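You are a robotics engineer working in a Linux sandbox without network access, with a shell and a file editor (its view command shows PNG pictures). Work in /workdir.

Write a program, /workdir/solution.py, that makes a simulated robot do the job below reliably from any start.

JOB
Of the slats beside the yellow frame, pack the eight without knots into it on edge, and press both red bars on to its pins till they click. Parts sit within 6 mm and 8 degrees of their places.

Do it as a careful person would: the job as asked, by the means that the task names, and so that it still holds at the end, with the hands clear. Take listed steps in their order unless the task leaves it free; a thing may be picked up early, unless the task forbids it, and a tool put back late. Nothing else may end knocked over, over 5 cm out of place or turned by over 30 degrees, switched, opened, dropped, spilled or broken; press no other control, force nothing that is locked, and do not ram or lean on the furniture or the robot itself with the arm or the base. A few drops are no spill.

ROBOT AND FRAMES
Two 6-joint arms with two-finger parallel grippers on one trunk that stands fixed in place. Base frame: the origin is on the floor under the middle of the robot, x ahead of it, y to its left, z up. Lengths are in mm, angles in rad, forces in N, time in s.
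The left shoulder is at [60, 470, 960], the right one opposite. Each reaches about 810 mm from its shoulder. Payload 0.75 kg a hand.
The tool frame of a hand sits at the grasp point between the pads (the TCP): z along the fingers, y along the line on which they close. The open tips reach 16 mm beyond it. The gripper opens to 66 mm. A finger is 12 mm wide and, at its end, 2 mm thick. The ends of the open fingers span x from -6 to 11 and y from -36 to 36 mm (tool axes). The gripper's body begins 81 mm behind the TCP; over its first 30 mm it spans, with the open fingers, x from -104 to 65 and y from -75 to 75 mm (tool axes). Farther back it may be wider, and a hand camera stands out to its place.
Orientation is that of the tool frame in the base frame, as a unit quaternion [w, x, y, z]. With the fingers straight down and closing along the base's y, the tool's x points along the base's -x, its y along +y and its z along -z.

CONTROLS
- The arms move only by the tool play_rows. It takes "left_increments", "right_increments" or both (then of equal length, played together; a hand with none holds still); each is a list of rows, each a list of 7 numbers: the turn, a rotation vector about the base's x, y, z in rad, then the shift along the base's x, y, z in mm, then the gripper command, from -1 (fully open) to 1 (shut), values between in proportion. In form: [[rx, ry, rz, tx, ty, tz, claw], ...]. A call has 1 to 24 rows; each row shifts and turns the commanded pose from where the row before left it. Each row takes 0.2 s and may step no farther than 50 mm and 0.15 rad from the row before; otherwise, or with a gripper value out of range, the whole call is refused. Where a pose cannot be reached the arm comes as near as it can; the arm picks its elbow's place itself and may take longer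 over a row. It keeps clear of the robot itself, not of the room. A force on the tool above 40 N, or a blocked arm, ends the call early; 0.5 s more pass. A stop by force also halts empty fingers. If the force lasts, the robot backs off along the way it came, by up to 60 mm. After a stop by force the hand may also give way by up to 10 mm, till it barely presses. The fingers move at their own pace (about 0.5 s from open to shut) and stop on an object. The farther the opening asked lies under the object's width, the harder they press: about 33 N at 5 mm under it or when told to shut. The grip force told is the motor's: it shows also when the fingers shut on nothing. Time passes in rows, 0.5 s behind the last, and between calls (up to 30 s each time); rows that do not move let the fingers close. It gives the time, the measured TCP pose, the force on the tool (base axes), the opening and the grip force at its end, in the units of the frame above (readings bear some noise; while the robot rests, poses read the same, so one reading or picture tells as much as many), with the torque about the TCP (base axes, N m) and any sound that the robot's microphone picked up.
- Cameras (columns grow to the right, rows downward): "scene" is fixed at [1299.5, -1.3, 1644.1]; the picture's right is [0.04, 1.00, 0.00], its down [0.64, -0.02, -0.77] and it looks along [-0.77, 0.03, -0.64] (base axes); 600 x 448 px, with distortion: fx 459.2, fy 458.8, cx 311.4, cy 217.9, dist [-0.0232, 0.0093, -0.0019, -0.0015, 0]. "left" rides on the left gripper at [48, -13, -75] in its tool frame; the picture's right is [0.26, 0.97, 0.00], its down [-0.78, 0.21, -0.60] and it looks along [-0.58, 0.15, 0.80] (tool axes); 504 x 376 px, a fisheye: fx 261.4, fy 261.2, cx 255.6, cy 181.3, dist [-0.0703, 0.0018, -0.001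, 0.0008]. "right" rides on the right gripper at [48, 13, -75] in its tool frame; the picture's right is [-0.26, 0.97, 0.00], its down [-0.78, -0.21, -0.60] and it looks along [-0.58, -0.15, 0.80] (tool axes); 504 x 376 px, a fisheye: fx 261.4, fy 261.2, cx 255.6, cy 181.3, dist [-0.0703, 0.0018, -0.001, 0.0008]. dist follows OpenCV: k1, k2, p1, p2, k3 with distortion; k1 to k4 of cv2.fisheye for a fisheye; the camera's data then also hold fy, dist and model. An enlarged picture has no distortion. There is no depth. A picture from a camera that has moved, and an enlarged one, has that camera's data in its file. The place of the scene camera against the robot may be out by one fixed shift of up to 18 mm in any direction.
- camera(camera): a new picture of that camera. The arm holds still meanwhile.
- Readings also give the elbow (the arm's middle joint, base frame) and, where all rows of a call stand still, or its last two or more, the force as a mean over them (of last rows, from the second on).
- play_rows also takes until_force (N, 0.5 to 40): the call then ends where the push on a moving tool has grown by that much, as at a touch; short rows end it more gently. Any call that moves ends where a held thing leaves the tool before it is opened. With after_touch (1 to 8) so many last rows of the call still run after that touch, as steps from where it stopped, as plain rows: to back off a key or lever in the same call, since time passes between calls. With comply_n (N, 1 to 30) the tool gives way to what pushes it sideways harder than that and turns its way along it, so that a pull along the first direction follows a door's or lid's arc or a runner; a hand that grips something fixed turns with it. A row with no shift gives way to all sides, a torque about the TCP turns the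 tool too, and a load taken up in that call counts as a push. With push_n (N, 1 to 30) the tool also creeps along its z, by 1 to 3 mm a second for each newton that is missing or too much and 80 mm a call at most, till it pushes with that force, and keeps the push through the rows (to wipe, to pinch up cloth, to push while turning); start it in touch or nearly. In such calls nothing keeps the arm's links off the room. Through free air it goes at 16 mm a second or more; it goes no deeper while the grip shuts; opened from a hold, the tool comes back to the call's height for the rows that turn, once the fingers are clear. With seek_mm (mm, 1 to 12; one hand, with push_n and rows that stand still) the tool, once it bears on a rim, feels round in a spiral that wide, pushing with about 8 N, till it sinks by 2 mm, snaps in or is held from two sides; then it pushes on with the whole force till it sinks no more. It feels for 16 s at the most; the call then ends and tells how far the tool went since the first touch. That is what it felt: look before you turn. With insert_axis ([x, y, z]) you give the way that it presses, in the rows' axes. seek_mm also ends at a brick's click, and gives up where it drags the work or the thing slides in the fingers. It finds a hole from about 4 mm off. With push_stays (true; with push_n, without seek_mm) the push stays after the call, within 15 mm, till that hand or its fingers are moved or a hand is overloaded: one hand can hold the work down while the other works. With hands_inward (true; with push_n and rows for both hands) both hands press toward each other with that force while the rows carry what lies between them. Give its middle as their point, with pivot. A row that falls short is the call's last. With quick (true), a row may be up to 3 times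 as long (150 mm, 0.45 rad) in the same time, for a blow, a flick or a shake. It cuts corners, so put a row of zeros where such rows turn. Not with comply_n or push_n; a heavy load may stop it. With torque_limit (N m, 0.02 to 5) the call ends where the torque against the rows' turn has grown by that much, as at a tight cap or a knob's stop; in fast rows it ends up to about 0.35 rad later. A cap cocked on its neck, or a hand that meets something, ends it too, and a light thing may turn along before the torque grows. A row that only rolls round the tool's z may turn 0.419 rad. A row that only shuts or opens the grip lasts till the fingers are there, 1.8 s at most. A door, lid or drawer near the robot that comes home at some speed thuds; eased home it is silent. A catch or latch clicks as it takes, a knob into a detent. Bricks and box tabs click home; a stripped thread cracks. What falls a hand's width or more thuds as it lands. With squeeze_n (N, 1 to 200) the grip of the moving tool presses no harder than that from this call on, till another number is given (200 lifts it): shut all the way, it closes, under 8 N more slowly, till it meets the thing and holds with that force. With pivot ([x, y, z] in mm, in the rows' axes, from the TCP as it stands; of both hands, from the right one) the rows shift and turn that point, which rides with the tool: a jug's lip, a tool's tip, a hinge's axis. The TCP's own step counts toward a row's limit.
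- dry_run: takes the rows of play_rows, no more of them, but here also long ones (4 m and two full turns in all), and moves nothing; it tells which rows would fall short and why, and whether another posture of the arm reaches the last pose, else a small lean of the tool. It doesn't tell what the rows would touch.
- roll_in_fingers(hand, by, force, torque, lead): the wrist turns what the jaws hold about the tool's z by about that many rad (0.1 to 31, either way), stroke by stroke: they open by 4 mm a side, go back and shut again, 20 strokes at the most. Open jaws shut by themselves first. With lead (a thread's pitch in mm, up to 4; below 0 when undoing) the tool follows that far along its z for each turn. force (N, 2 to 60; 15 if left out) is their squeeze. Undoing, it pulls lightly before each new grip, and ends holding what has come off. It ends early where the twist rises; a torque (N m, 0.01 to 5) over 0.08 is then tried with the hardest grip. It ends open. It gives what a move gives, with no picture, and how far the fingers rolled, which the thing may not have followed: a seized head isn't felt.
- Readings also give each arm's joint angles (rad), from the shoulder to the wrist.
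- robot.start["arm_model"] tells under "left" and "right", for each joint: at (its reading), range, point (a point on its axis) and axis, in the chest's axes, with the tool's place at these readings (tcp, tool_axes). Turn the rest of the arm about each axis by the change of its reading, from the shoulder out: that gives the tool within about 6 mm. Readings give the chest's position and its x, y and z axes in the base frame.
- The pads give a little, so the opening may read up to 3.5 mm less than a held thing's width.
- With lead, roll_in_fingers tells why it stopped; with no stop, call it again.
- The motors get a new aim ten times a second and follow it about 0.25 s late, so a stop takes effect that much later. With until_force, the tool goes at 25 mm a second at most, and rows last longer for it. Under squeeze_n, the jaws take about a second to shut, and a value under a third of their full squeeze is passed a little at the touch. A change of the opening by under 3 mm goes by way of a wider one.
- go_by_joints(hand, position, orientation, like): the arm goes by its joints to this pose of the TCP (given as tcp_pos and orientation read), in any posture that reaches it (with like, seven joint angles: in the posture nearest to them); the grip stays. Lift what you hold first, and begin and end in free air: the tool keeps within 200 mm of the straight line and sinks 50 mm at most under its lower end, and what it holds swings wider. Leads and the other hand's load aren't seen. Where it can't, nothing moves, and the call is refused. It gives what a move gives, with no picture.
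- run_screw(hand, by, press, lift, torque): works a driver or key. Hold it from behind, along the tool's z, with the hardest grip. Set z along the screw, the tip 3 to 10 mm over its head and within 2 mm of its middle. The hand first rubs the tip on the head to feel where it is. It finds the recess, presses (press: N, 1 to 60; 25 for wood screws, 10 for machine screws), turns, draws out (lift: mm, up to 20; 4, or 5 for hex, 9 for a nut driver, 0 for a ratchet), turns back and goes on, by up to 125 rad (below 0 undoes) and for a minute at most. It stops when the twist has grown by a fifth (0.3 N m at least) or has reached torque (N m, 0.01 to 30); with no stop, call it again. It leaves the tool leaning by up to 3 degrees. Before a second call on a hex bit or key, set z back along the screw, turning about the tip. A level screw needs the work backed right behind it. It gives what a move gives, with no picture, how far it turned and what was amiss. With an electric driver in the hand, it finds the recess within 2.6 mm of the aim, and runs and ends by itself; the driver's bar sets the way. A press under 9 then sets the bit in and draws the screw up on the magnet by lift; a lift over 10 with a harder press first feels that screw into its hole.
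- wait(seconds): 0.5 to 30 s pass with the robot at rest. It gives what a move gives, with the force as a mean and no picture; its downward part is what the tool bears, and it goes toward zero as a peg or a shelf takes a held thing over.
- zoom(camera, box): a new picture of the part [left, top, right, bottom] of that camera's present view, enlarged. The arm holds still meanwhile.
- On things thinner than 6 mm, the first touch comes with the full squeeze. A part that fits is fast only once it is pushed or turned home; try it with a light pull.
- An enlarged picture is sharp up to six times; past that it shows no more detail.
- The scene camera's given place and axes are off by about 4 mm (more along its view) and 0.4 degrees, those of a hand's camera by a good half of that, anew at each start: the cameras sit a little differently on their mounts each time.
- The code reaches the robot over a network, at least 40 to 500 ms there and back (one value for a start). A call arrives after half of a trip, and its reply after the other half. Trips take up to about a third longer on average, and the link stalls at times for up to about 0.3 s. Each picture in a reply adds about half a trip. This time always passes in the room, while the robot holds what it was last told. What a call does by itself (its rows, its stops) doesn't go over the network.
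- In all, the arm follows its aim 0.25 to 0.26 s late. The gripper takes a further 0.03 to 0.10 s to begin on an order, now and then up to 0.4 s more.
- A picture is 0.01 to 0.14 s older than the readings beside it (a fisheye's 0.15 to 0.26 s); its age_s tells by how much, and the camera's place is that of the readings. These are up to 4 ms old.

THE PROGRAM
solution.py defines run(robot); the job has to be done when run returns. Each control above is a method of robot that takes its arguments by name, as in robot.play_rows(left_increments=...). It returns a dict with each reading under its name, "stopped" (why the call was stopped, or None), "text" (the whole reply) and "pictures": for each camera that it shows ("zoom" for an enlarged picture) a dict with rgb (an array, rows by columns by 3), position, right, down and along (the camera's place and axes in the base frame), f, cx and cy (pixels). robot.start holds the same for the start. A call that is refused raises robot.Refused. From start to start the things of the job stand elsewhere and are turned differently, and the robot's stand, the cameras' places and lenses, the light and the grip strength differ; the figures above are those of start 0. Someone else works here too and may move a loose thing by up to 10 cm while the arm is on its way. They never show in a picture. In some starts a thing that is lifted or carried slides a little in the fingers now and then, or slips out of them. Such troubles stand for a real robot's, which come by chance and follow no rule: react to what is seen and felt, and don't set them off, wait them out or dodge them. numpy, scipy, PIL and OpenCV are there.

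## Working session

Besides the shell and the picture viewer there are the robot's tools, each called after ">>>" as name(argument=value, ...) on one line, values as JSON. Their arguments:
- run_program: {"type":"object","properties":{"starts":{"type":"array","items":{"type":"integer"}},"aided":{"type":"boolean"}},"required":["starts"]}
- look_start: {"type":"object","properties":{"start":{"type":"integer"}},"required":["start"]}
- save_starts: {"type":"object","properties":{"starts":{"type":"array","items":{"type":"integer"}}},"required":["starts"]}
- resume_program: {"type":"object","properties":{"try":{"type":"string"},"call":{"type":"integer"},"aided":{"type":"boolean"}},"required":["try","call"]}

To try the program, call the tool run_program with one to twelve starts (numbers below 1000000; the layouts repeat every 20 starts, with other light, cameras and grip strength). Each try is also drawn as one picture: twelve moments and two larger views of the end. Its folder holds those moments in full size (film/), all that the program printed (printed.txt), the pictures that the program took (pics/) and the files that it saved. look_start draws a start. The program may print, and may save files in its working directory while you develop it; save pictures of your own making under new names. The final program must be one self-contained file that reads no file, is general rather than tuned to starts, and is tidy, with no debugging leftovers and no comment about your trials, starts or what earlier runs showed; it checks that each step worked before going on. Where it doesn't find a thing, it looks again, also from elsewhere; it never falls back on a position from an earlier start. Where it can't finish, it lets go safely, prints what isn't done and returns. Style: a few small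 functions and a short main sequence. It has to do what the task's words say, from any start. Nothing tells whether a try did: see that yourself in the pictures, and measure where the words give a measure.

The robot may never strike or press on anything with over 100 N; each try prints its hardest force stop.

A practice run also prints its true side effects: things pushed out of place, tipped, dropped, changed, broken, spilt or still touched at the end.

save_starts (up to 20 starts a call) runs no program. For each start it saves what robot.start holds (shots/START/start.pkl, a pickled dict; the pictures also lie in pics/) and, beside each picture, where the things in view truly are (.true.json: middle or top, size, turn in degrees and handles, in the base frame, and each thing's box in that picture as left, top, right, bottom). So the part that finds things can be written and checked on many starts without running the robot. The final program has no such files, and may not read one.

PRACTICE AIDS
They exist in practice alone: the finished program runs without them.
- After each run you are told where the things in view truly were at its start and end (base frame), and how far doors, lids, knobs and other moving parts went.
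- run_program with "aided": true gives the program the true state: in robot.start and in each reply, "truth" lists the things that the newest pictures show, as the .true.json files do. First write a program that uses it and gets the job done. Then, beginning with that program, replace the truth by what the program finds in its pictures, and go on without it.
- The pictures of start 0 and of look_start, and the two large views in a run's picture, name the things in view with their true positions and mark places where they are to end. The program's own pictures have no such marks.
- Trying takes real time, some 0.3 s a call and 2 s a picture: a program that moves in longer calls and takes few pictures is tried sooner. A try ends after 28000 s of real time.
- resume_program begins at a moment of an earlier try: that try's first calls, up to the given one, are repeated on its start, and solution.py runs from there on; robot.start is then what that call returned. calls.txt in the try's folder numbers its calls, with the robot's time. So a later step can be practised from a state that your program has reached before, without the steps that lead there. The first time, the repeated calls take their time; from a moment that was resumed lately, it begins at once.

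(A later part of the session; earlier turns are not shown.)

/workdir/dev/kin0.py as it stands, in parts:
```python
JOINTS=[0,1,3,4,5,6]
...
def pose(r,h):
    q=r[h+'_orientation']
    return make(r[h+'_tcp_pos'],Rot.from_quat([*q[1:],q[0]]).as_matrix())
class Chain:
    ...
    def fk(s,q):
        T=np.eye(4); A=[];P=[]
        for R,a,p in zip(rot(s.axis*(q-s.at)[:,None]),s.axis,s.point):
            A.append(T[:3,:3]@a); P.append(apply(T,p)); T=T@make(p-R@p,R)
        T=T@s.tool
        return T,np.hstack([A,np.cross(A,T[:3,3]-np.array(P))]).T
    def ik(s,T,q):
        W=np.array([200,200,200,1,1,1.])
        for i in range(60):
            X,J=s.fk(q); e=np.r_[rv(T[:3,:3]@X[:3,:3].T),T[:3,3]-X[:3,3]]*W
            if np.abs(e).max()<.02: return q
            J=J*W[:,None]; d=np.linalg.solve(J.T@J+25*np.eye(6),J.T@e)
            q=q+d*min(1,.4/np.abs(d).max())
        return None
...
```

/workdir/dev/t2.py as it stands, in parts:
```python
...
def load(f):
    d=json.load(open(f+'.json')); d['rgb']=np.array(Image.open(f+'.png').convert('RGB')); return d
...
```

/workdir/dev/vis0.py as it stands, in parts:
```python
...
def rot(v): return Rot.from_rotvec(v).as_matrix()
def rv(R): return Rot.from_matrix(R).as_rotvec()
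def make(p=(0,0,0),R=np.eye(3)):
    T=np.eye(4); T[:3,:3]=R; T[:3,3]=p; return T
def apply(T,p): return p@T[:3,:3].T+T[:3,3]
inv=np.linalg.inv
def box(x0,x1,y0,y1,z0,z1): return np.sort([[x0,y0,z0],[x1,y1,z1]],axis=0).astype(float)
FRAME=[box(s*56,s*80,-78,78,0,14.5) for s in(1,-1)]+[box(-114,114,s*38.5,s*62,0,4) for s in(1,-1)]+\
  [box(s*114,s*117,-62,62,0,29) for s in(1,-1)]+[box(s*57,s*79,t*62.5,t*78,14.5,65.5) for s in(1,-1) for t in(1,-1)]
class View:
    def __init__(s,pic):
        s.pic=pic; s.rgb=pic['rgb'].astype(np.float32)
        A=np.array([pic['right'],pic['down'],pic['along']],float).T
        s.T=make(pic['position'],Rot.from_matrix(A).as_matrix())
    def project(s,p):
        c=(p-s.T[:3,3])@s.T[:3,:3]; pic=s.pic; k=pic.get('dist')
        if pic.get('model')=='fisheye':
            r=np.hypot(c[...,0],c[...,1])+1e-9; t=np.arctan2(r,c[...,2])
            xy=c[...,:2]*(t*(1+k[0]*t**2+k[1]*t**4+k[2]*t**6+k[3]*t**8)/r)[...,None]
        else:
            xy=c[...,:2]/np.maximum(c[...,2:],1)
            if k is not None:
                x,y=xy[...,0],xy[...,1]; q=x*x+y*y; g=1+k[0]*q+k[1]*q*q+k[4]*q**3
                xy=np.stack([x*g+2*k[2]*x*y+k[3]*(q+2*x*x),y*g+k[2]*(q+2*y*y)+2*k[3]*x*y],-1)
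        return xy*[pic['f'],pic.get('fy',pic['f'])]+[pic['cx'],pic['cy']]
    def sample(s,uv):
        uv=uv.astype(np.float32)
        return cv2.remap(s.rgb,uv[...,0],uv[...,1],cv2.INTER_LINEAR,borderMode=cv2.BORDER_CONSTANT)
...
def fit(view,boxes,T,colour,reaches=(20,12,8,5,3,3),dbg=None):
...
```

>>> run_program(starts=[0,13,10], aided=true)

```text
start 0: the program ran to its end; ended at 201 s after 109 calls; force stops 0; side effects: none; picture: runs/005_start0/film.png
truly, at the start (base frame, mm): pack frame middle [504.0, 97.0, 840.0], turned -95.0 degrees; clean short slat middle [560.0, 239.0, 807.0], turned -2.0 degrees; clean short slat middle [524.0, 321.0, 807.0], turned 1.0 degrees; clean short slat middle [541.0, 464.0, 807.0], turned -4.0 degrees; clean short slat middle [486.0, 554.0, 807.0], turned 1.0 degrees; clean short slat middle [480.0, -57.0, 807.0], turned -3.0 degrees; clean short slat middle [502.0, -218.0, 807.0], turned 4.0 degrees; clean short slat middle [505.0, -294.0, 807.0], turned 1.0 degrees; clean short slat middle [485.0, -380.0, 807.0], turned -10.0 degrees; keeper bar middle [454.0, 647.0, 808.0], turned -18.0 degrees; keeper bar middle [518.0, -496.0, 808.0], turned 10.0 degrees; knotty short slat middle [504.0, 392.0, 807.0], turned 0.0 degrees; knotty short slat middle [503.0, -130.0, 807.0], turned 1.0 degrees; meter on key middle [678.0, -170.0, 825.0], slid to -0.0 (shut 0.0, open 2.0)
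truly, at the end (base frame, mm): pack frame middle [432.0, 106.0, 840.0], turned -92.0 degrees; clean short slat middle [560.0, 239.0, 807.0], turned -2.0 degrees; clean short slat middle [524.0, 321.0, 807.0], turned 1.0 degrees; clean short slat middle [541.0, 464.0, 807.0], turned -4.0 degrees; clean short slat middle [486.0, 554.0, 807.0], turned 1.0 degrees; clean short slat middle [480.0, -57.0, 807.0], turned -3.0 degrees; clean short slat middle [502.0, -218.0, 807.0], turned 4.0 degrees; clean short slat middle [505.0, -294.0, 807.0], turned 1.0 degrees; clean short slat middle [485.0, -380.0, 807.0], turned -10.0 degrees; keeper bar middle [454.0, 647.0, 808.0], turned -18.0 degrees; keeper bar middle [518.0, -496.0, 808.0], turned 10.0 degrees; knotty short slat middle [503.0, -130.0, 807.0], turned 1.0 degrees; knotty short slat middle [504.0, 392.0, 807.0], turned 0.0 degrees; rubber stamp middle [680.0, -260.0, 839.0], turned -82.0 degrees; meter on key middle [678.0, -170.0, 825.0], slid to -0.0 (shut 0.0, open 2.0); ink pad middle [720.0, -370.0, 808.0], turned -90.0 degrees
truly, parts that move: meter on key slides from 0 (shut) to 2 (open) mm: -0 at the start, -0 to -0 on the way, -0 at the end
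[493.5, 96.9, 830.5]
[474.0, 102.8, 815.9] [11.5, -10.4, -1.6] [{'name': 'pack frame', 'centre': [504.0, 97.0, 840.0], 'size': [156.0, 234.0, 80.0], 'yaw': -95.0, 'tilt': 0, 'foot_top_z': [800.0, 880.0]}]
[458.8, 102.3, 816.1] [15.5, -14.1, -5.5] [{'name': 'pack frame', 'centre': [504.0, 97.0, 840.0], 'size': [156.0, 234.0, 80.0], 'yaw': -95.0, 'tilt': 0, 'foot_top_z': [800.0, 880.0]}]
[446.6, 109.8, 819.0] [16.0, -9.1, -3.5] [{'name': 'pack frame', 'centre': [492.0, 102.0, 840.0], 'size': [156.0, 234.0, 80.0], 'yaw': -95.0, 'tilt': 0, 'foot_top_z': [800.0, 880.0]}]
[428.0, 111.8, 820.7] [15.1, -7.3, -3.2] [{'name': 'pack frame', 'centre': [474.0, 105.0, 840.0], 'size': [156.0, 234.0, 80.0], 'yaw': -94.0, 'tilt': 0, 'foot_top_z': [800.0, 880.0]}]
[408.4, 111.3, 821.5] [14.4, -7.8, -1.6] [{'name': 'pack frame', 'centre': [455.0, 105.0, 840.0], 'size': [156.0, 234.0, 80.0], 'yaw': -93.0, 'tilt': 0, 'foot_top_z': [800.0, 880.0]}]
[390.0, 110.2, 822.4] [14.4, -8.5, -1.7] [{'name': 'pack frame', 'centre': [437.0, 105.0, 840.0], 'size': [156.0, 234.0, 80.0], 'yaw': -92.0, 'tilt': 0, 'foot_top_z': [800.0, 880.0]}]

start 13: the program crashed; ended at 154 s after 78 calls; force stops 0; side effects: none; picture: runs/005_start13/film.png
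truly, at the start (base frame, mm): pack frame middle [543.0, 0.0, 840.0], turned -89.0 degrees; clean short slat middle [486.0, 124.0, 807.0], turned -1.0 degrees; clean short slat middle [521.0, 211.0, 807.0], turned 5.0 degrees; clean short slat middle [497.0, 375.0, 807.0], turned -3.0 degrees; clean short slat middle [490.0, 461.0, 807.0], turned 1.0 degrees; clean short slat middle [496.0, -144.0, 807.0], turned -8.0 degrees; clean short slat middle [520.0, -314.0, 807.0], turned -1.0 degrees; clean short slat middle [507.0, -389.0, 807.0], turned -4.0 degrees; clean short slat middle [516.0, -480.0, 807.0], turned -2.0 degrees; keeper bar middle [461.0, 572.0, 808.0], turned 21.0 degrees; keeper bar middle [499.0, -558.0, 808.0], turned 164.0 degrees; knotty short slat middle [503.0, -230.0, 807.0], turned 1.0 degrees; meter on key middle [678.0, -270.0, 825.0], slid to -0.0 (shut 0.0, open 2.0); rubber stamp middle [680.0, -360.0, 839.0], turned -82.0 degrees; moisture meter middle [710.0, -270.0, 813.0], turned -90.0 degrees; ink pad middle [720.0, -470.0, 808.0], turned -90.0 degrees
truly, at the end (base frame, mm): pack frame middle [543.0, 0.0, 840.0], turned -89.0 degrees; clean short slat middle [486.0, 124.0, 807.0], turned -1.0 degrees; clean short slat middle [521.0, 211.0, 807.0], turned 5.0 degrees; clean short slat middle [497.0, 375.0, 807.0], turned -3.0 degrees; clean short slat middle [490.0, 461.0, 807.0], turned 1.0 degrees; clean short slat middle [496.0, -144.0, 807.0], turned -8.0 degrees; clean short slat middle [520.0, -314.0, 807.0], turned -1.0 degrees; clean short slat middle [507.0, -389.0, 807.0], turned -4.0 degrees; clean short slat middle [516.0, -480.0, 807.0], turned -2.0 degrees; keeper bar middle [461.0, 572.0, 808.0], turned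 21.0 degrees; keeper bar middle [499.0, -558.0, 808.0], turned 164.0 degrees; knotty short slat middle [503.0, -230.0, 807.0], turned 1.0 degrees; knotty short slat middle [503.0, 292.0, 807.0], turned 0.0 degrees; meter on key middle [678.0, -270.0, 825.0], slid to -0.0 (shut 0.0, open 2.0); rubber stamp middle [680.0, -360.0, 839.0], turned -82.0 degrees; moisture meter middle [710.0, -270.0, 813.0], turned -90.0 degrees
truly, parts that move: meter on key slides from 0 (shut) to 2 (open) mm: -0 at the start, -0 to -0 on the way, -0 at the end
Traceback (most recent call last):
  File "solution.py", line 156, in run
    L.go(make([f[0]-40,f[1]+30,960],rot([0,-.3,0])@DOWN),g=1)
    ~~~~^^^^^^^^^^^^^^^^^^^^^^^^^^^^^^^^^^^^^^^^^^^^^^^^^^^^^
  File "solution.py", line 130, in go
    q=s.ch.ik(T,s.q); assert q is not None,T
                             ^^^^^^^^^^^^^
AssertionError: [[ -0.96   0.     0.3  503.  ]
 [  0.     1.     0.    30.  ]
 [ -0.3    0.    -0.96 960.  ]
 [  0.     0.     0.     1.  ]]

start 10: the program crashed; ended at 170 s after 91 calls; force stops 0; side effects: none; picture: runs/005_start10/film.png
truly, at the start (base frame, mm): pack frame middle [610.0, 93.0, 840.0], turned -94.0 degrees; clean short slat middle [582.0, 238.0, 807.0], turned -2.0 degrees; clean short slat middle [540.0, 317.0, 807.0], turned 1.0 degrees; clean short slat middle [534.0, 458.0, 807.0], turned 0.0 degrees; clean short slat middle [559.0, 540.0, 807.0], turned -3.0 degrees; clean short slat middle [546.0, -54.0, 807.0], turned -4.0 degrees; clean short slat middle [559.0, -216.0, 807.0], turned 5.0 degrees; clean short slat middle [555.0, -294.0, 807.0], turned 1.0 degrees; clean short slat middle [556.0, -385.0, 807.0], turned -1.0 degrees; keeper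 bar middle [595.0, 659.0, 808.0], turned -20.0 degrees; keeper bar middle [510.0, -468.0, 808.0], turned -165.0 degrees; knotty short slat middle [553.0, -130.0, 807.0], turned 1.0 degrees; knotty short slat middle [553.0, 392.0, 807.0], turned 0.0 degrees; meter on key middle [728.0, -170.0, 825.0], slid to -0.0 (shut 0.0, open 2.0)
truly, at the end (base frame, mm): pack frame middle [610.0, 93.0, 840.0], turned -94.0 degrees; clean short slat middle [582.0, 238.0, 807.0], turned -2.0 degrees; clean short slat middle [540.0, 317.0, 807.0], turned 1.0 degrees; clean short slat middle [534.0, 458.0, 807.0], turned 0.0 degrees; clean short slat middle [559.0, 540.0, 807.0], turned -3.0 degrees; clean short slat middle [546.0, -54.0, 807.0], turned -4.0 degrees; clean short slat middle [559.0, -216.0, 807.0], turned 5.0 degrees; clean short slat middle [555.0, -294.0, 807.0], turned 1.0 degrees; clean short slat middle [556.0, -385.0, 807.0], turned -1.0 degrees; keeper bar middle [595.0, 659.0, 808.0], turned -20.0 degrees; keeper bar middle [510.0, -468.0, 808.0], turned -165.0 degrees; knotty short slat middle [553.0, -130.0, 807.0], turned 1.0 degrees; knotty short slat middle [553.0, 392.0, 807.0], turned 0.0 degrees; meter on key middle [728.0, -170.0, 825.0], slid to -0.0 (shut 0.0, open 2.0); moisture meter middle [760.0, -170.0, 813.0], turned -90.0 degrees; wood crumb middle [811.0, 407.0, 802.0], turned -47.0 degrees
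truly, parts that move: meter on key slides from 0 (shut) to 2 (open) mm: -0 at the start, -0 to -0 on the way, -0 at the end
Traceback (most recent call last):
  File "solution.py", line 161, in run
    L.go(make([f[0]-10,f[1],880],rot([0,-.1,0])@DOWN)); L.go(make([f[0]-10,f[1],828],rot([0,-.1,0])@DOWN)); print(L.r['left_tcp_pos'])
    ~~~~^^^^^^^^^^^^^^^^^^^^^^^^^^^^^^^^^^^^^^^^^^^^^^
  File "solution.py", line 130, in go
    q=s.ch.ik(T,s.q); assert q is not None,T
                             ^^^^^^^^^^^^^
AssertionError: [[ -1.    0.    0.1 600. ]
 [  0.    1.    0.   93. ]
 [ -0.1   0.   -1.  880. ]
 [  0.    0.    0.    1. ]]
```

```bash
cd /workdir; cat > dev/t3.py <<'EOF'
import sys,pickle
exec(open('dev/vis0.py').read()); exec(open('dev/kin0.py').read())
from PIL import Image
np.set_printoptions(precision=1,suppress=True,linewidth=200)
start,hand,shots,LL,RL=pickle.load(open('runs/005_start0/log.pkl','rb'))
for h,log in(('left',LL),('right',RL)):
    ch=Chain(start,h); q0=log[0][0]
    for q,T,r in log[:(44 if h=='left' else 8)]:
        qm=np.array(r[h+'_joint angles'])[JOINTS]; X=pose(r,h); qi=ch.ik(X,qm)
        print(h[0],(q-q0)*1e3,'err',(qi-q)*1e3,'ik-read',np.abs(qi-qm).max().round(4)); q0=q
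Image.fromarray(np.hstack([z['pictures']['zoom']['rgb'] for r,z in hand])).save('pics/a.png')
EOF
python3 dev/t3.py | sed 's/  */ /g'
```

```text
l [0. 0. 0. 0. 0. 0.] err [-4.8 13.3 -4.5 5.7 0.5 -4.1] ik-read 0.0015
l [ -14.9 10.8 -35.7 81.6 34.4 1489.3] err [ 12.4 1.4 0.4 -19. 24.2 14.1] ik-read 0.0012
l [ 0.5 0.1 0.1 -1.5 1.3 -3135.4] err [ -8.7 0.6 -3.7 42.8 11.8 -43.3] ik-read 0.0022
l [-360.3 209.7 -86.1 1334.7 223. 325.5] err [ -1.4 -11.2 17.4 7.4 -5.2 -2.9] ik-read 0.0022
l [ 379.8 270.3 -703. -925.2 434.3 1041.3] err [-0.1 -5.1 15.3 2.6 -8. -9. ] ik-read 0.0029
l [-190.7 -209.4 435.5 480.5 -162.3 -612.4] err [ 0.5 15.8 -1.8 -0.8 0.4 5.6] ik-read 0.0017
l [ 214.7 19.9 -204.4 -242.6 79.4 1690.4] err [ 5.1 2. -3.5 -14.7 15.8 10.7] ik-read 0.0011
l [-226.8 254.2 -341.3 105.9 243.7 -247.9] err [ 7.5 4.9 -4.5 -20.1 8.8 12.6] ik-read 0.002
l [ 96.5 -309.2 554. 248.1 -659.1 -171. ] err [ 2.8 24. -14.4 -29.5 12.2 34.2] ik-read 0.0038
l [ 192.6 -0.3 -31.6 -540.3 364.3 201.5] err [ 5.6 19.8 8.7 -16.2 3.2 7.7] ik-read 0.0016
l [-177.5 82.2 -226. 341.3 -42.9 -465.6] err [ 4.2 -3.9 11. -13.7 1.1 16.9] ik-read 0.0027
l [-177.8 -217.8 433.9 341.5 -89.6 -237.1] err [ 5.5 15.9 -13.2 -18. 5.1 23. ] ik-read 0.0018
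l [ 248. -38.4 27. -195.2 -436.7 -459. ] err [ 0.6 16.5 -1.6 -5.4 -1.5 15. ] ik-read 0.0013
l [ 27.3 95.5 -100.2 -123. 80. -372.8] err [-4.2 -5.4 15.3 9.9 -1.4 -5.1] ik-read 0.0039
l [-294.8 -25.5 43.5 470. 354.5 -24.1] err [ 1.7 15.1 -2.8 -4.4 -8.2 6.2] ik-read 0.0013
l [ 266.9 397.1 -689.7 -859.1 346.3 1580.7] err [ 3.2 3.8 -1.4 -9.5 7.2 5.2] ik-read 0.0017
l [ -117.8 -265.6 411.4 121.2 -301.4 -1794. ] err [ -3.4 27.4 -16.4 14.6 13.9 -9.6] ik-read 0.002
l [-354.9 -573.7 611. 28.8 168.5 321.9] err [ 4.1 10.8 -15.6 4.9 7.7 -2.6] ik-read 0.0009
l [ 528.7 729.7 -720. -224.9 -217.1 588.3] err [ 0.9 -1.2 12.3 4.3 3.3 -5.5] ik-read 0.003
l [ 30. -30. 30. 30. 30. 30.] err [ 1. 23.7 -2. -2.2 -7.8 -4.5] ik-read 0.0019
l [ 4. -4. 4. 4. 4. 4.] err [ -0.7 18.6 6.5 -6.9 -11.5 -1.8] ik-read 0.0026
l [ 4. -4. 4. 4. 4. 4.] err [-2.4 19.6 1.7 -4.6 -8.8 -6.1] ik-read 0.0013
l [-4. 4. -4. -4. -4. -4.] err [ 1.3 14.2 7.3 1.2 -4. -4.9] ik-read 0.0012
l [-4. 4. -4. -4. -4. -4.] err [ 2.3 9.9 11.4 1.6 -8.5 -0.2] ik-read 0.0021
l [-4. 4. -4. -4. -4. -4.] err [-2.4 5.7 15.3 7.1 -5.9 -5.2] ik-read 0.0011
l [-4. 4. -4. -4. -4. -4.] err [ 1.6 2.1 13.7 2.3 -1.9 -1.4] ik-read 0.002
l [-4. 4. -4. -4. -4. -4.] err [ 0.4 -1.4 14.5 6.6 -1.9 -0.5] ik-read 0.002
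l [-4. 4. -4. -4. -4. -4.] err [ 2.6 -4.1 14.9 1.5 -3.7 4.5] ik-read 0.0028
l [-4. 4. -4. -4. -4. -4.] err [ 2.9 -6.1 16.8 2.6 -5.9 6.3] ik-read 0.0014
l [-4. 4. -4. -4. -4. -4.] err [ 2.5 -7.2 19.2 0.6 -5.9 -0. ] ik-read 0.0022
l [-20. 20. -20. -20. -20. -20.] err [ 0.6 -10.9 26.7 5.2 -7.6 7.2] ik-read 0.0047
l [ 30. -30. 30. 30. 30. 30.] err [-0.5 21.8 -2.7 -5.2 -6.6 -8.5] ik-read 0.0017
l [-20. 20. -20. -20. -20. -20.] err [ 0.1 2.5 12.5 3.7 1.5 0.1] ik-read 0.0017
l [ 15. -15. 15. 15. 15. 15.] err [-2.2 16.7 3.6 -0. -9.5 -5.3] ik-read 0.0012
l [-10. 10. -10. -10. -10. -10.] err [ 3.6 6.8 11.2 3.5 3.8 1.7] ik-read 0.0021
l [ -50.3 346.6 -368.8 155.8 154.6 -97.9] err [ 1.4 -9.3 29. -3.4 -16.8 1.3] ik-read 0.0041
l [ -0. 51.9 78.5 -2.6 -130.1 9.4] err [ -0. -13.2 17.2 1.9 -14. -4. ] ik-read 0.0016
l [ 24.7 -62.2 119.4 -3.5 -55.4 29.7] err [ -7.6 14.4 14.4 -0.6 -12.2 -3.9] ik-read 0.0027
l [ 26. -54.4 103.6 -3.6 -47.1 30.8] err [-11.8 19.8 5.2 -5. -21.1 -0. ] ik-read 0.0012
l [ 27.5 -48.8 92.1 -3.8 -41.1 32.1] err [-30.8 16.4 2.4 -10.3 -15.6 -4.9] ik-read 0.0022
l [ 29. -44.4 83. -3.9 -36.3 33.5] err [-35.3 11.4 6.5 -13.7 -14.4 -3.4] ik-read 0.001
l [ 30.6 -40.8 75.6 -4. -32.3 35.1] err [-36.6 8.4 9.9 -12.8 -18.8 -2.5] ik-read 0.001
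l [ 32.2 -37.7 69.2 -4.1 -28.9 36.7] err [-37.9 10.5 3.2 -14.8 -15.1 -0.7] ik-read 0.0011
l [ -16.3 -125.8 -212.5 14.1 335.8 -48.4] err [ 1.5 18.8 22.3 -6.5 -14.7 3.2] ik-read 0.0025
r [0. 0. 0. 0. 0. 0.] err [ 3.1 -5.7 19.8 -11.4 -6.8 11.5] ik-read 0.002
r [ -168.5 297.1 -665.4 81.7 397.4 -1259.4] err [-3.4 -4.7 24.7 13.1 -5.7 -0.1] ik-read 0.0078
r [ 54.5 -216. 561.6 51.3 -325.8 1774.9] err [ 5.4 26.1 0.5 -25.5 -0.8 20.2] ik-read 0.0028
r [ 71.8 54.3 -56.3 70.2 -12.7 -1953.1] err [-8.5 1.7 8.1 13.7 9.9 -4.8] ik-read 0.0007
r [ 41.7 -48.9 -179.3 -397.3 428.3 1614.9] err [ 2.5 17.3 26. -9.1 -17.9 1.9] ik-read 0.0021
r [ 56.1 105.1 97.6 -106.7 -378.4 343. ] err [ 5.1 -4.8 2.1 -11.9 -0.6 7.7] ik-read 0.0007
r [-108.2 82.3 -187.7 269.3 315. -652.4] err [ -0.1 -12.8 33. -0.8 -18.4 5.8] ik-read 0.003
r [ -17.2 -388.9 575. 157.7 -420.3 -435.2] err [ 2.1 20.9 1.4 3.8 1. 3.7] ik-read 0.0013
```

View /workdir/pics/a.png

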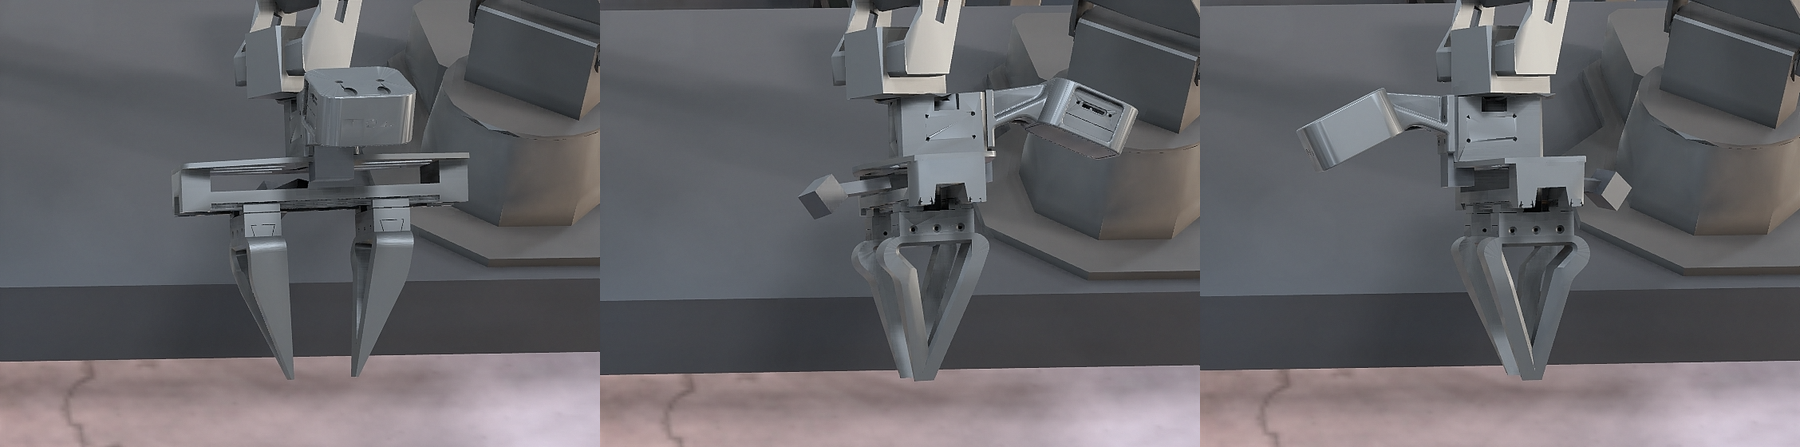

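```bash
cd /workdir; python3 - <<'EOF'
import re
s=open('dev/vis0.py').read()
a=s.index('FRAME='); b=s.index('class View')
s=s[:a]+"""FRAME=[box(s*56.5,s*80,-78,78,0,15) for s in(1,-1)]+[box(-114,114,s*38,s*62,0,5) for s in(1,-1)]+\\
  [box(s*114,s*117,-62,62,0,29.5) for s in(1,-1)]+[box(s*58.3,s*77.7,t*62.2,t*78,15,66) for s in(1,-1) for t in(1,-1)]
"""+s[b:]
open('dev/vis0.py','w').write(s)
EOF
cat > dev/t4.py <<'EOF'
import sys,pickle
exec(open('dev/vis0.py').read()); exec(open('dev/kin0.py').read())
from PIL import Image
from scipy.optimize import least_squares
np.set_printoptions(precision=1,suppress=True,linewidth=200)
start,hand,shots,LL,RL=pickle.load(open('runs/005_start0/log.pkl','rb'))
F=make([504,97,800],rot([0,0,np.radians(-4.8)])); ims=[]; D={'left':[],'right':[]}
for h,m,r,z in shots:
    v=View(r['pictures'][h]); dbg=[]
    T,n,e=fit(v,FRAME,F,yellow,(40,40,30,30,20,20,12,12,8,5,3,3),dbg)
    X=F@inv(T); E=pose(m,h); tcp=E[:3,3]; q=np.array(m[h+'_joint angles'])[JOINTS]
    print(h[0],n,round(e,2),'tcp err',apply(X,tcp)-tcp,'rot',np.degrees(rv(X[:3,:3])),'tool',np.degrees(rv(X[:3,:3]))@E[:3,:3],q)
    if n>150: D[h].append((q,E,X@E))
    if z:
        vz=View(z['pictures']['zoom']); d2=[]; T2,n,e=fit(vz,FRAME,T,yellow,(8,5,3,3),d2); X=F@inv(T2)
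        print('   zoom',n,round(e,2),apply(X,tcp)-tcp,np.degrees(rv(X[:3,:3])),vz.pic['f'])
        ims+=[v.pic['rgb'],cv2.resize(vz.pic['rgb'],(504,376))]
Image.fromarray(np.vstack([np.hstack(ims[i:i+4]) for i in(0,4,8)])).save('pics/a.png')
for h in D:
    ch=Chain(start,h)
    def tau(q):
        T,J=ch.fk(q); return J[5]/500
    for mode in range(3):
        def res(x):
            out=[x[:6]/.05,x[6:9]/.01,x[9:12]/3,x[12:]/.05]
            for q,E,Et in D[h]:
                q=ch.ik(E,q); dq=x[:6]*(mode>0)+x[12:18]*tau(q)*(mode>1)
                P=ch.fk(q+dq)[0]@make(x[9:12],rot(x[6:9]*(1 if mode else 10)))
                out+=[P[:3,3]-Et[:3,3],np.degrees(rv(P[:3,:3]@Et[:3,:3].T))*3]
            return np.concatenate(out)
        r=least_squares(res,np.zeros(18),loss='soft_l1'); e=r.fun[18:].reshape(-1,6)
        print(h,mode,'off',r.x[:6]*1e3,'cam',r.x[6:9]*1e3,r.x[9:12],'sag',r.x[12:]*1e3,'rms',np.sqrt((e**2).mean(0)))
EOF
python3 dev/t4.py | sed 's/  */ /g'
```

```text
l 308 0.55 tcp err [-3.3 4.3 8. ] rot [-0.3 1.8 -0.7] tool [ 0.6 1.7 -0.5] [ 0.4 0.3 1.8 0.8 1. -0.2]
 zoom 302 0.61 [-3.6 4.3 8.4] [-0.2 1.7 -0.8] 196.4
l 391 0.41 tcp err [-5.5 5.1 0.1] rot [0.2 2. 0. ] tool [-0.3 1.9 0.2] [ 0.7 0.5 1.1 -0.2 1.5 0.8]
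 zoom 488 0.45 [-5.3 4.8 0.2] [0.2 2. 0. ] 196.4
l 342 0.42 tcp err [-4.9 5.5 6. ] rot [-0. 2. -0.4] tool [ 0.5 2. -0.1] [0.6 0.3 1.5 0.3 1.3 0.2]
 zoom 295 0.69 [-6.7 2.9 7.8] [ 0.9 1.6 -0.2] 196.4
l 498 0.43 tcp err [-4.2 -0.6 2.2] rot [ 0.4 1.7 -0.4] tool [-1.7 0.4 0.2] [0.8 0.4 1.3 0. 1.4 1.9]
l 383 0.33 tcp err [-2.7 0.7 4.5] rot [-0.9 1.9 -0.5] tool [-1.4 1.7 0.5] [0.6 0.6 0.9 0.1 1.6 1.7]
l 546 0.43 tcp err [-2.9 0.9 2.1] rot [-0.3 1.8 -0.7] tool [-1.5 1.2 -0.3] [0.6 0.3 1.5 0.4 1. 1.5]
l 386 0.34 tcp err [-4.1 3.4 0.6] rot [-0.1 2.1 0. ] tool [-1.5 1.5 0.1] [ 0.8 0.3 1.5 -0.1 1.3 1.7]
l 601 0.42 tcp err [-4.7 0.5 2.1] rot [ 0.4 2. -0.6] tool [-1.5 1.4 0. ] [0.7 0.4 1.3 0.2 1.3 1.3]
l 373 0.44 tcp err [-3.2 0.1 9. ] rot [-0.3 2.3 -0.6] tool [-1.3 2. -0.5] [0.5 0.2 1.7 0.5 1.2 1. ]
l 482 0.34 tcp err [-4.6 5.3 -0.9] rot [ 0.2 1.9 -0.4] tool [-0.2 1.8 -0.6] [0.7 0.1 1.7 0.4 0.8 0.6]
l 432 0.36 tcp err [-3.7 8.1 -1.8] rot [ 0. 1.8 -0.2] tool [ 0.7 1.5 -0.7] [0.7 0.2 1.6 0.3 0.9 0.2]
l 390 0.44 tcp err [-4.5 4. 6.3] rot [-0.4 1.6 -0.8] tool [ 0.5 1.7 -0.4] [0.5 0.2 1.6 0.7 1.2 0.1]
l 323 0.36 tcp err [-4.8 4.1 -0.3] rot [-1.1 1.8 -0.2] tool [-0.9 1.9 0.2] [ 0.7 0.6 1. -0.2 1.6 1.7]
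l 415 0.46 tcp err [-3.5 8.4 1.7] rot [ 0.1 2. -0.1] tool [ 1.2 1.6 -0. ] [ 0.6 0.3 1.4 -0. 1.3 -0.1]
r 359 0.35 tcp err [ 1.5 -1.3 0.4] rot [-0.2 2.5 -2.5] tool [0.8 1. 3.3] [0.9 0.5 1.2 0.2 1. 1.1]
 zoom 401 0.42 [-0.1 -0.8 -0. ] [-0.3 2. -2.7] 196.4
r 345 0.24 tcp err [-1.5 -1.1 1.5] rot [-0.3 2.4 -1.6] tool [-0.8 1.1 2.6] [ 0.8 0.8 0.5 0.3 1.4 -0.2]
 zoom 382 0.4 [-1.2 -0. 3.1] [-0.8 2.3 -1.5] 196.4
r 315 0.41 tcp err [ 2. -3.1 -0.6] rot [ 0.3 2.3 -2.1] tool [0.8 0.8 3. ] [0.8 0.7 1.1 0.3 1. 1.6]
 zoom 414 0.43 [ 2.5 -2.5 1.1] [-0.1 2.6 -2.1] 196.4
r 256 0.4 tcp err [-0.4 -1.5 3.3] rot [-0.6 3.2 -1.6] tool [-1.4 1.3 3.1] [ 0.9 0.7 1. 0.4 1. -0.4]
r 247 0.43 tcp err [ 1.5 -1.3 1.4] rot [-0.4 2.3 -2.5] tool [1.2 1.5 2.8] [0.9 0.7 0.8 0. 1.4 1.2]
r 372 0.32 tcp err [ 2.7 -3.2 -0.7] rot [ 0.1 2.1 -2.6] tool [1.3 0.7 3. ] [ 1. 0.7 0.9 -0.1 1.1 1.6]
r 342 0.46 tcp err [ 1.3 -1.5 1.7] rot [-0.5 2.4 -2.2] tool [0.5 1.8 2.8] [0.9 0.8 0.8 0.2 1.4 0.9]
r 338 0.34 tcp err [ 0.3 -1.2 0.7] rot [-0. 2.6 -2.1] tool [-0.2 1.2 3.1] [0.9 0.5 1.3 0.3 1. 0.5]
r 347 0.42 tcp err [ 2.7 -3.3 -0.6] rot [ 0.1 2.6 -2.1] tool [0.9 1.1 3.1] [0.9 0.7 0.9 0.3 1.2 1.7]
r 515 0.38 tcp err [ 3.2 -3. -0.2] rot [ 0.2 2.6 -2. ] tool [ 1.3 -0.1 3. ] [0.8 0.7 1. 0.2 1. 2. ]
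r 363 0.28 tcp err [ 2.1 -2.7 0.1] rot [-0.1 2.2 -2.1] tool [0.7 1.1 2.7] [0.9 0.9 0.7 0.3 1.4 1.5]
r 333 0.39 tcp err [ 1.7 -3.2 -1.6] rot [-0. 2.1 -1.9] tool [0.7 0.4 2.7] [0.9 0.7 0.9 0.4 1.1 1.9]
r 490 0.27 tcp err [ 3.2 -2.7 -0.5] rot [ 0.4 2.7 -1.7] tool [0.6 1. 3. ] [0.9 0.9 0.7 0.3 0.9 1.2]
r 378 0.36 tcp err [ 2.5 -2.6 -0.4] rot [-0.1 2.6 -2.1] tool [1. 0.5 3.1] [0.9 0.7 1. 0.4 1. 1.8]
left 0 off [0. 0. 0. 0. 0. 0.] cam [-1.2 3.1 -0.2] [ 4. 2.9 -2.6] sag [0. 0. 0. 0. 0. 0.] rms [1.2 2.8 3.4 3. 1.4 0.9]
left 1 off [-14.1 6.7 -10.2 20.4 30. -16. ] cam [-1.3 6. 0.6] [ 4.8 0.6 -2.4] sag [0. 0. 0. 0. 0. 0.] rms [0.6 1.2 1.7 1.5 1. 0.5]
left 2 off [-13.7 -12.9 -22.7 19.2 28.7 -16.1] cam [-1.9 7.3 0.6] [ 4.7 0.7 -2.8] sag [ -0. -19.6 -21.1 18.9 16.7 -0.1] rms [0.6 1.2 1.1 1.7 1. 0.4]
right 0 off [0. 0. 0. 0. 0. 0.] cam [1.1 1.7 5.2] [-2.7 -0.4 -1.1] sag [0. 0. 0. 0. 0. 0.] rms [1.6 1.1 0.8 1.6 1.9 1.2]
right 1 off [-7.8 4.9 -8.5 14.6 23.6 38. ] cam [-1.3 4.4 1.2] [-1.5 2.1 -0.6] sag [0. 0. 0. 0. 0. 0.] rms [0.5 0.5 0.9 0.6 0.7 0.4]
right 2 off [ -7.8 6.1 -14. 14.8 26.7 38.1] cam [-1.3 4.4 1.2] [-1.5 2.1 -0.7] sag [ 0. 0.7 -7.2 -2.5 22.7 -0. ] rms [0.5 0.5 0.9 0.7 0.7 0.4]
```

View /workdir/pics/a.png

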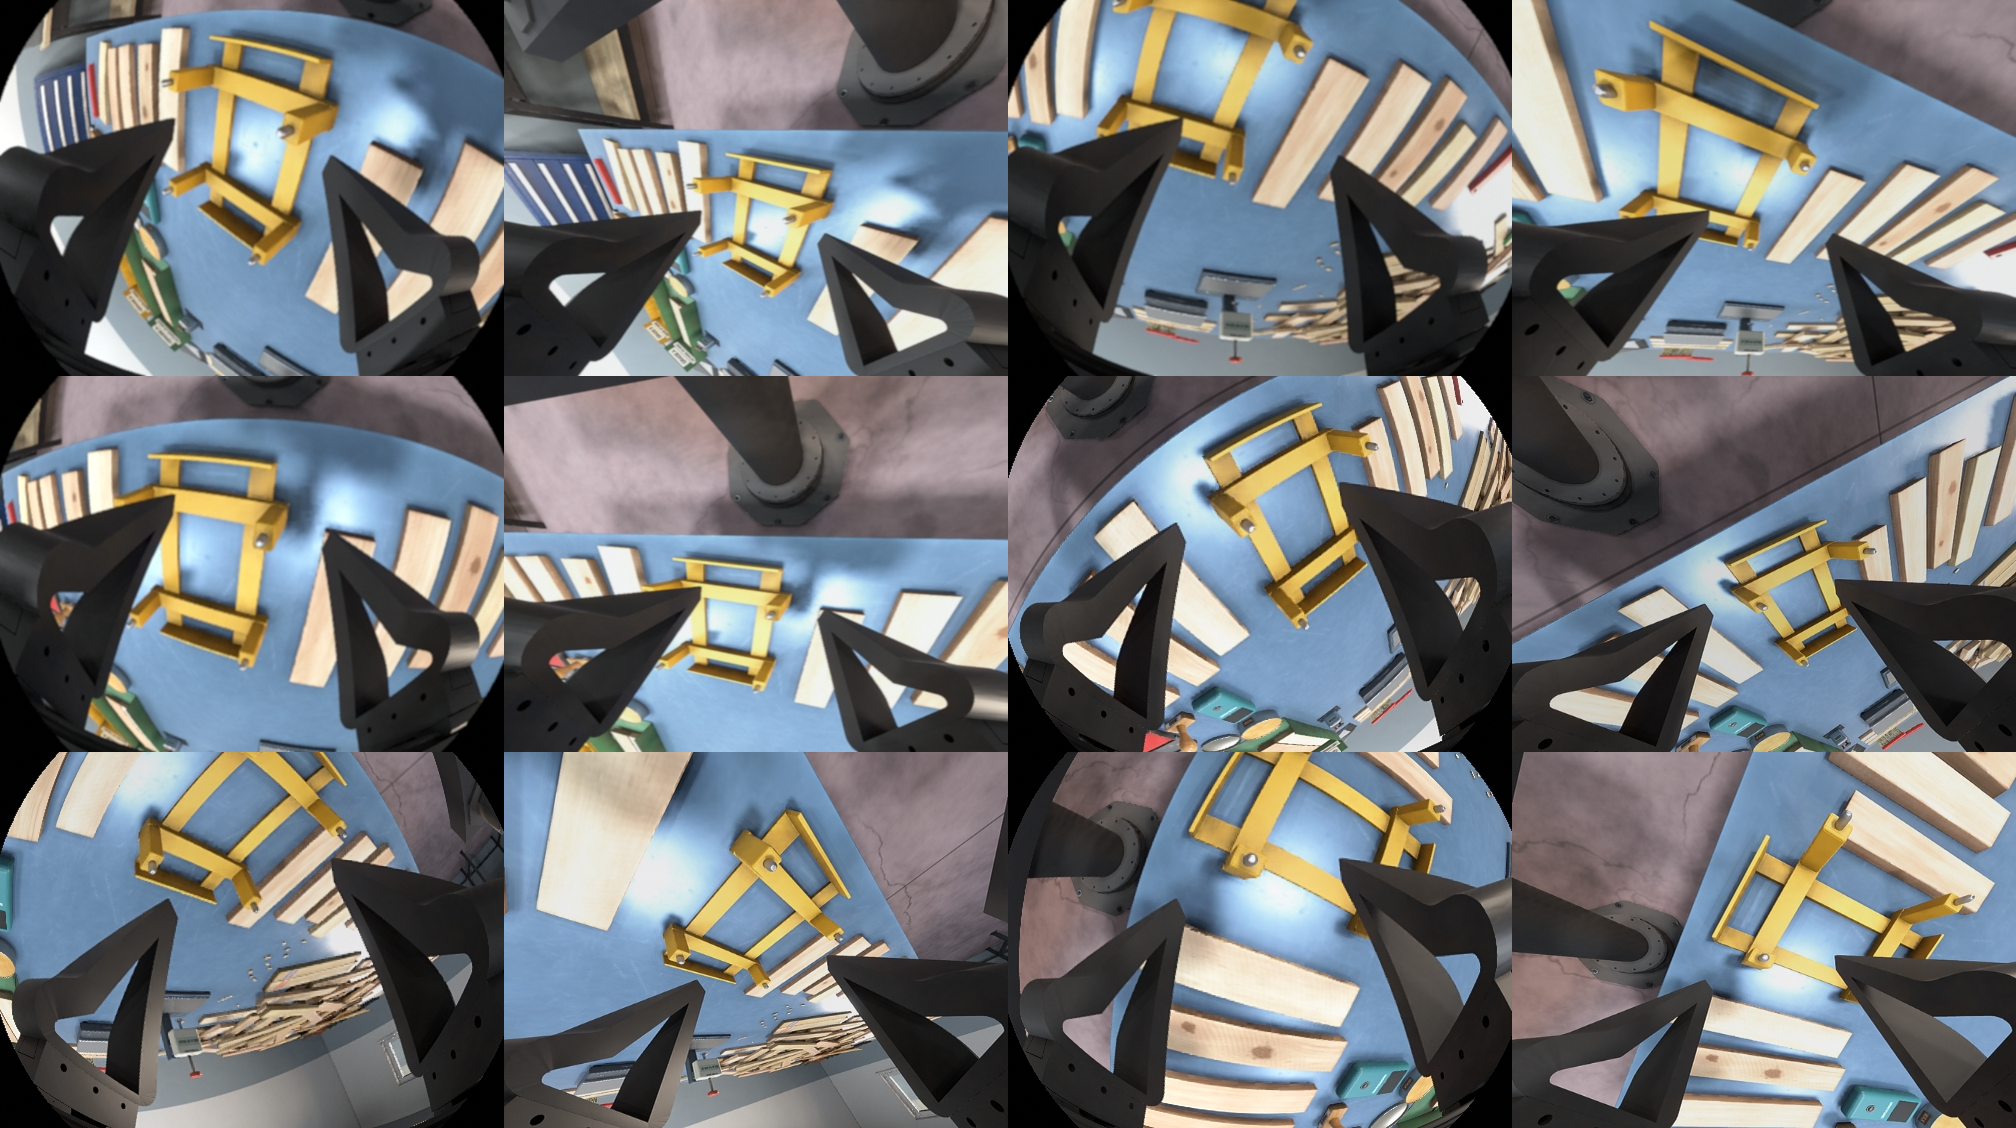

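```bash
cd /workdir
cat > dev/t5.py <<'EOF'
import sys,pickle
exec(open('dev/vis0.py').read())
from PIL import Image
ims=[]
X,Y=np.meshgrid(np.arange(180,820,2.5),np.arange(-780,800,2.5),indexing='ij')
for s in range(20):
    st=pickle.load(open(f'shots/{s}/start.pkl','rb')); v=View(st['pictures']['scene'])
    ims.append(v.sample(v.project(np.stack([X,Y,X*0+815],-1))).astype(np.uint8))
ims.append(ims[0]*0)
Image.fromarray(np.vstack([np.hstack(ims[i:i+3]) for i in range(0,21,3)])).save('pics/a.png')
EOF
python3 dev/t5.py
```

```text
(no output)
```

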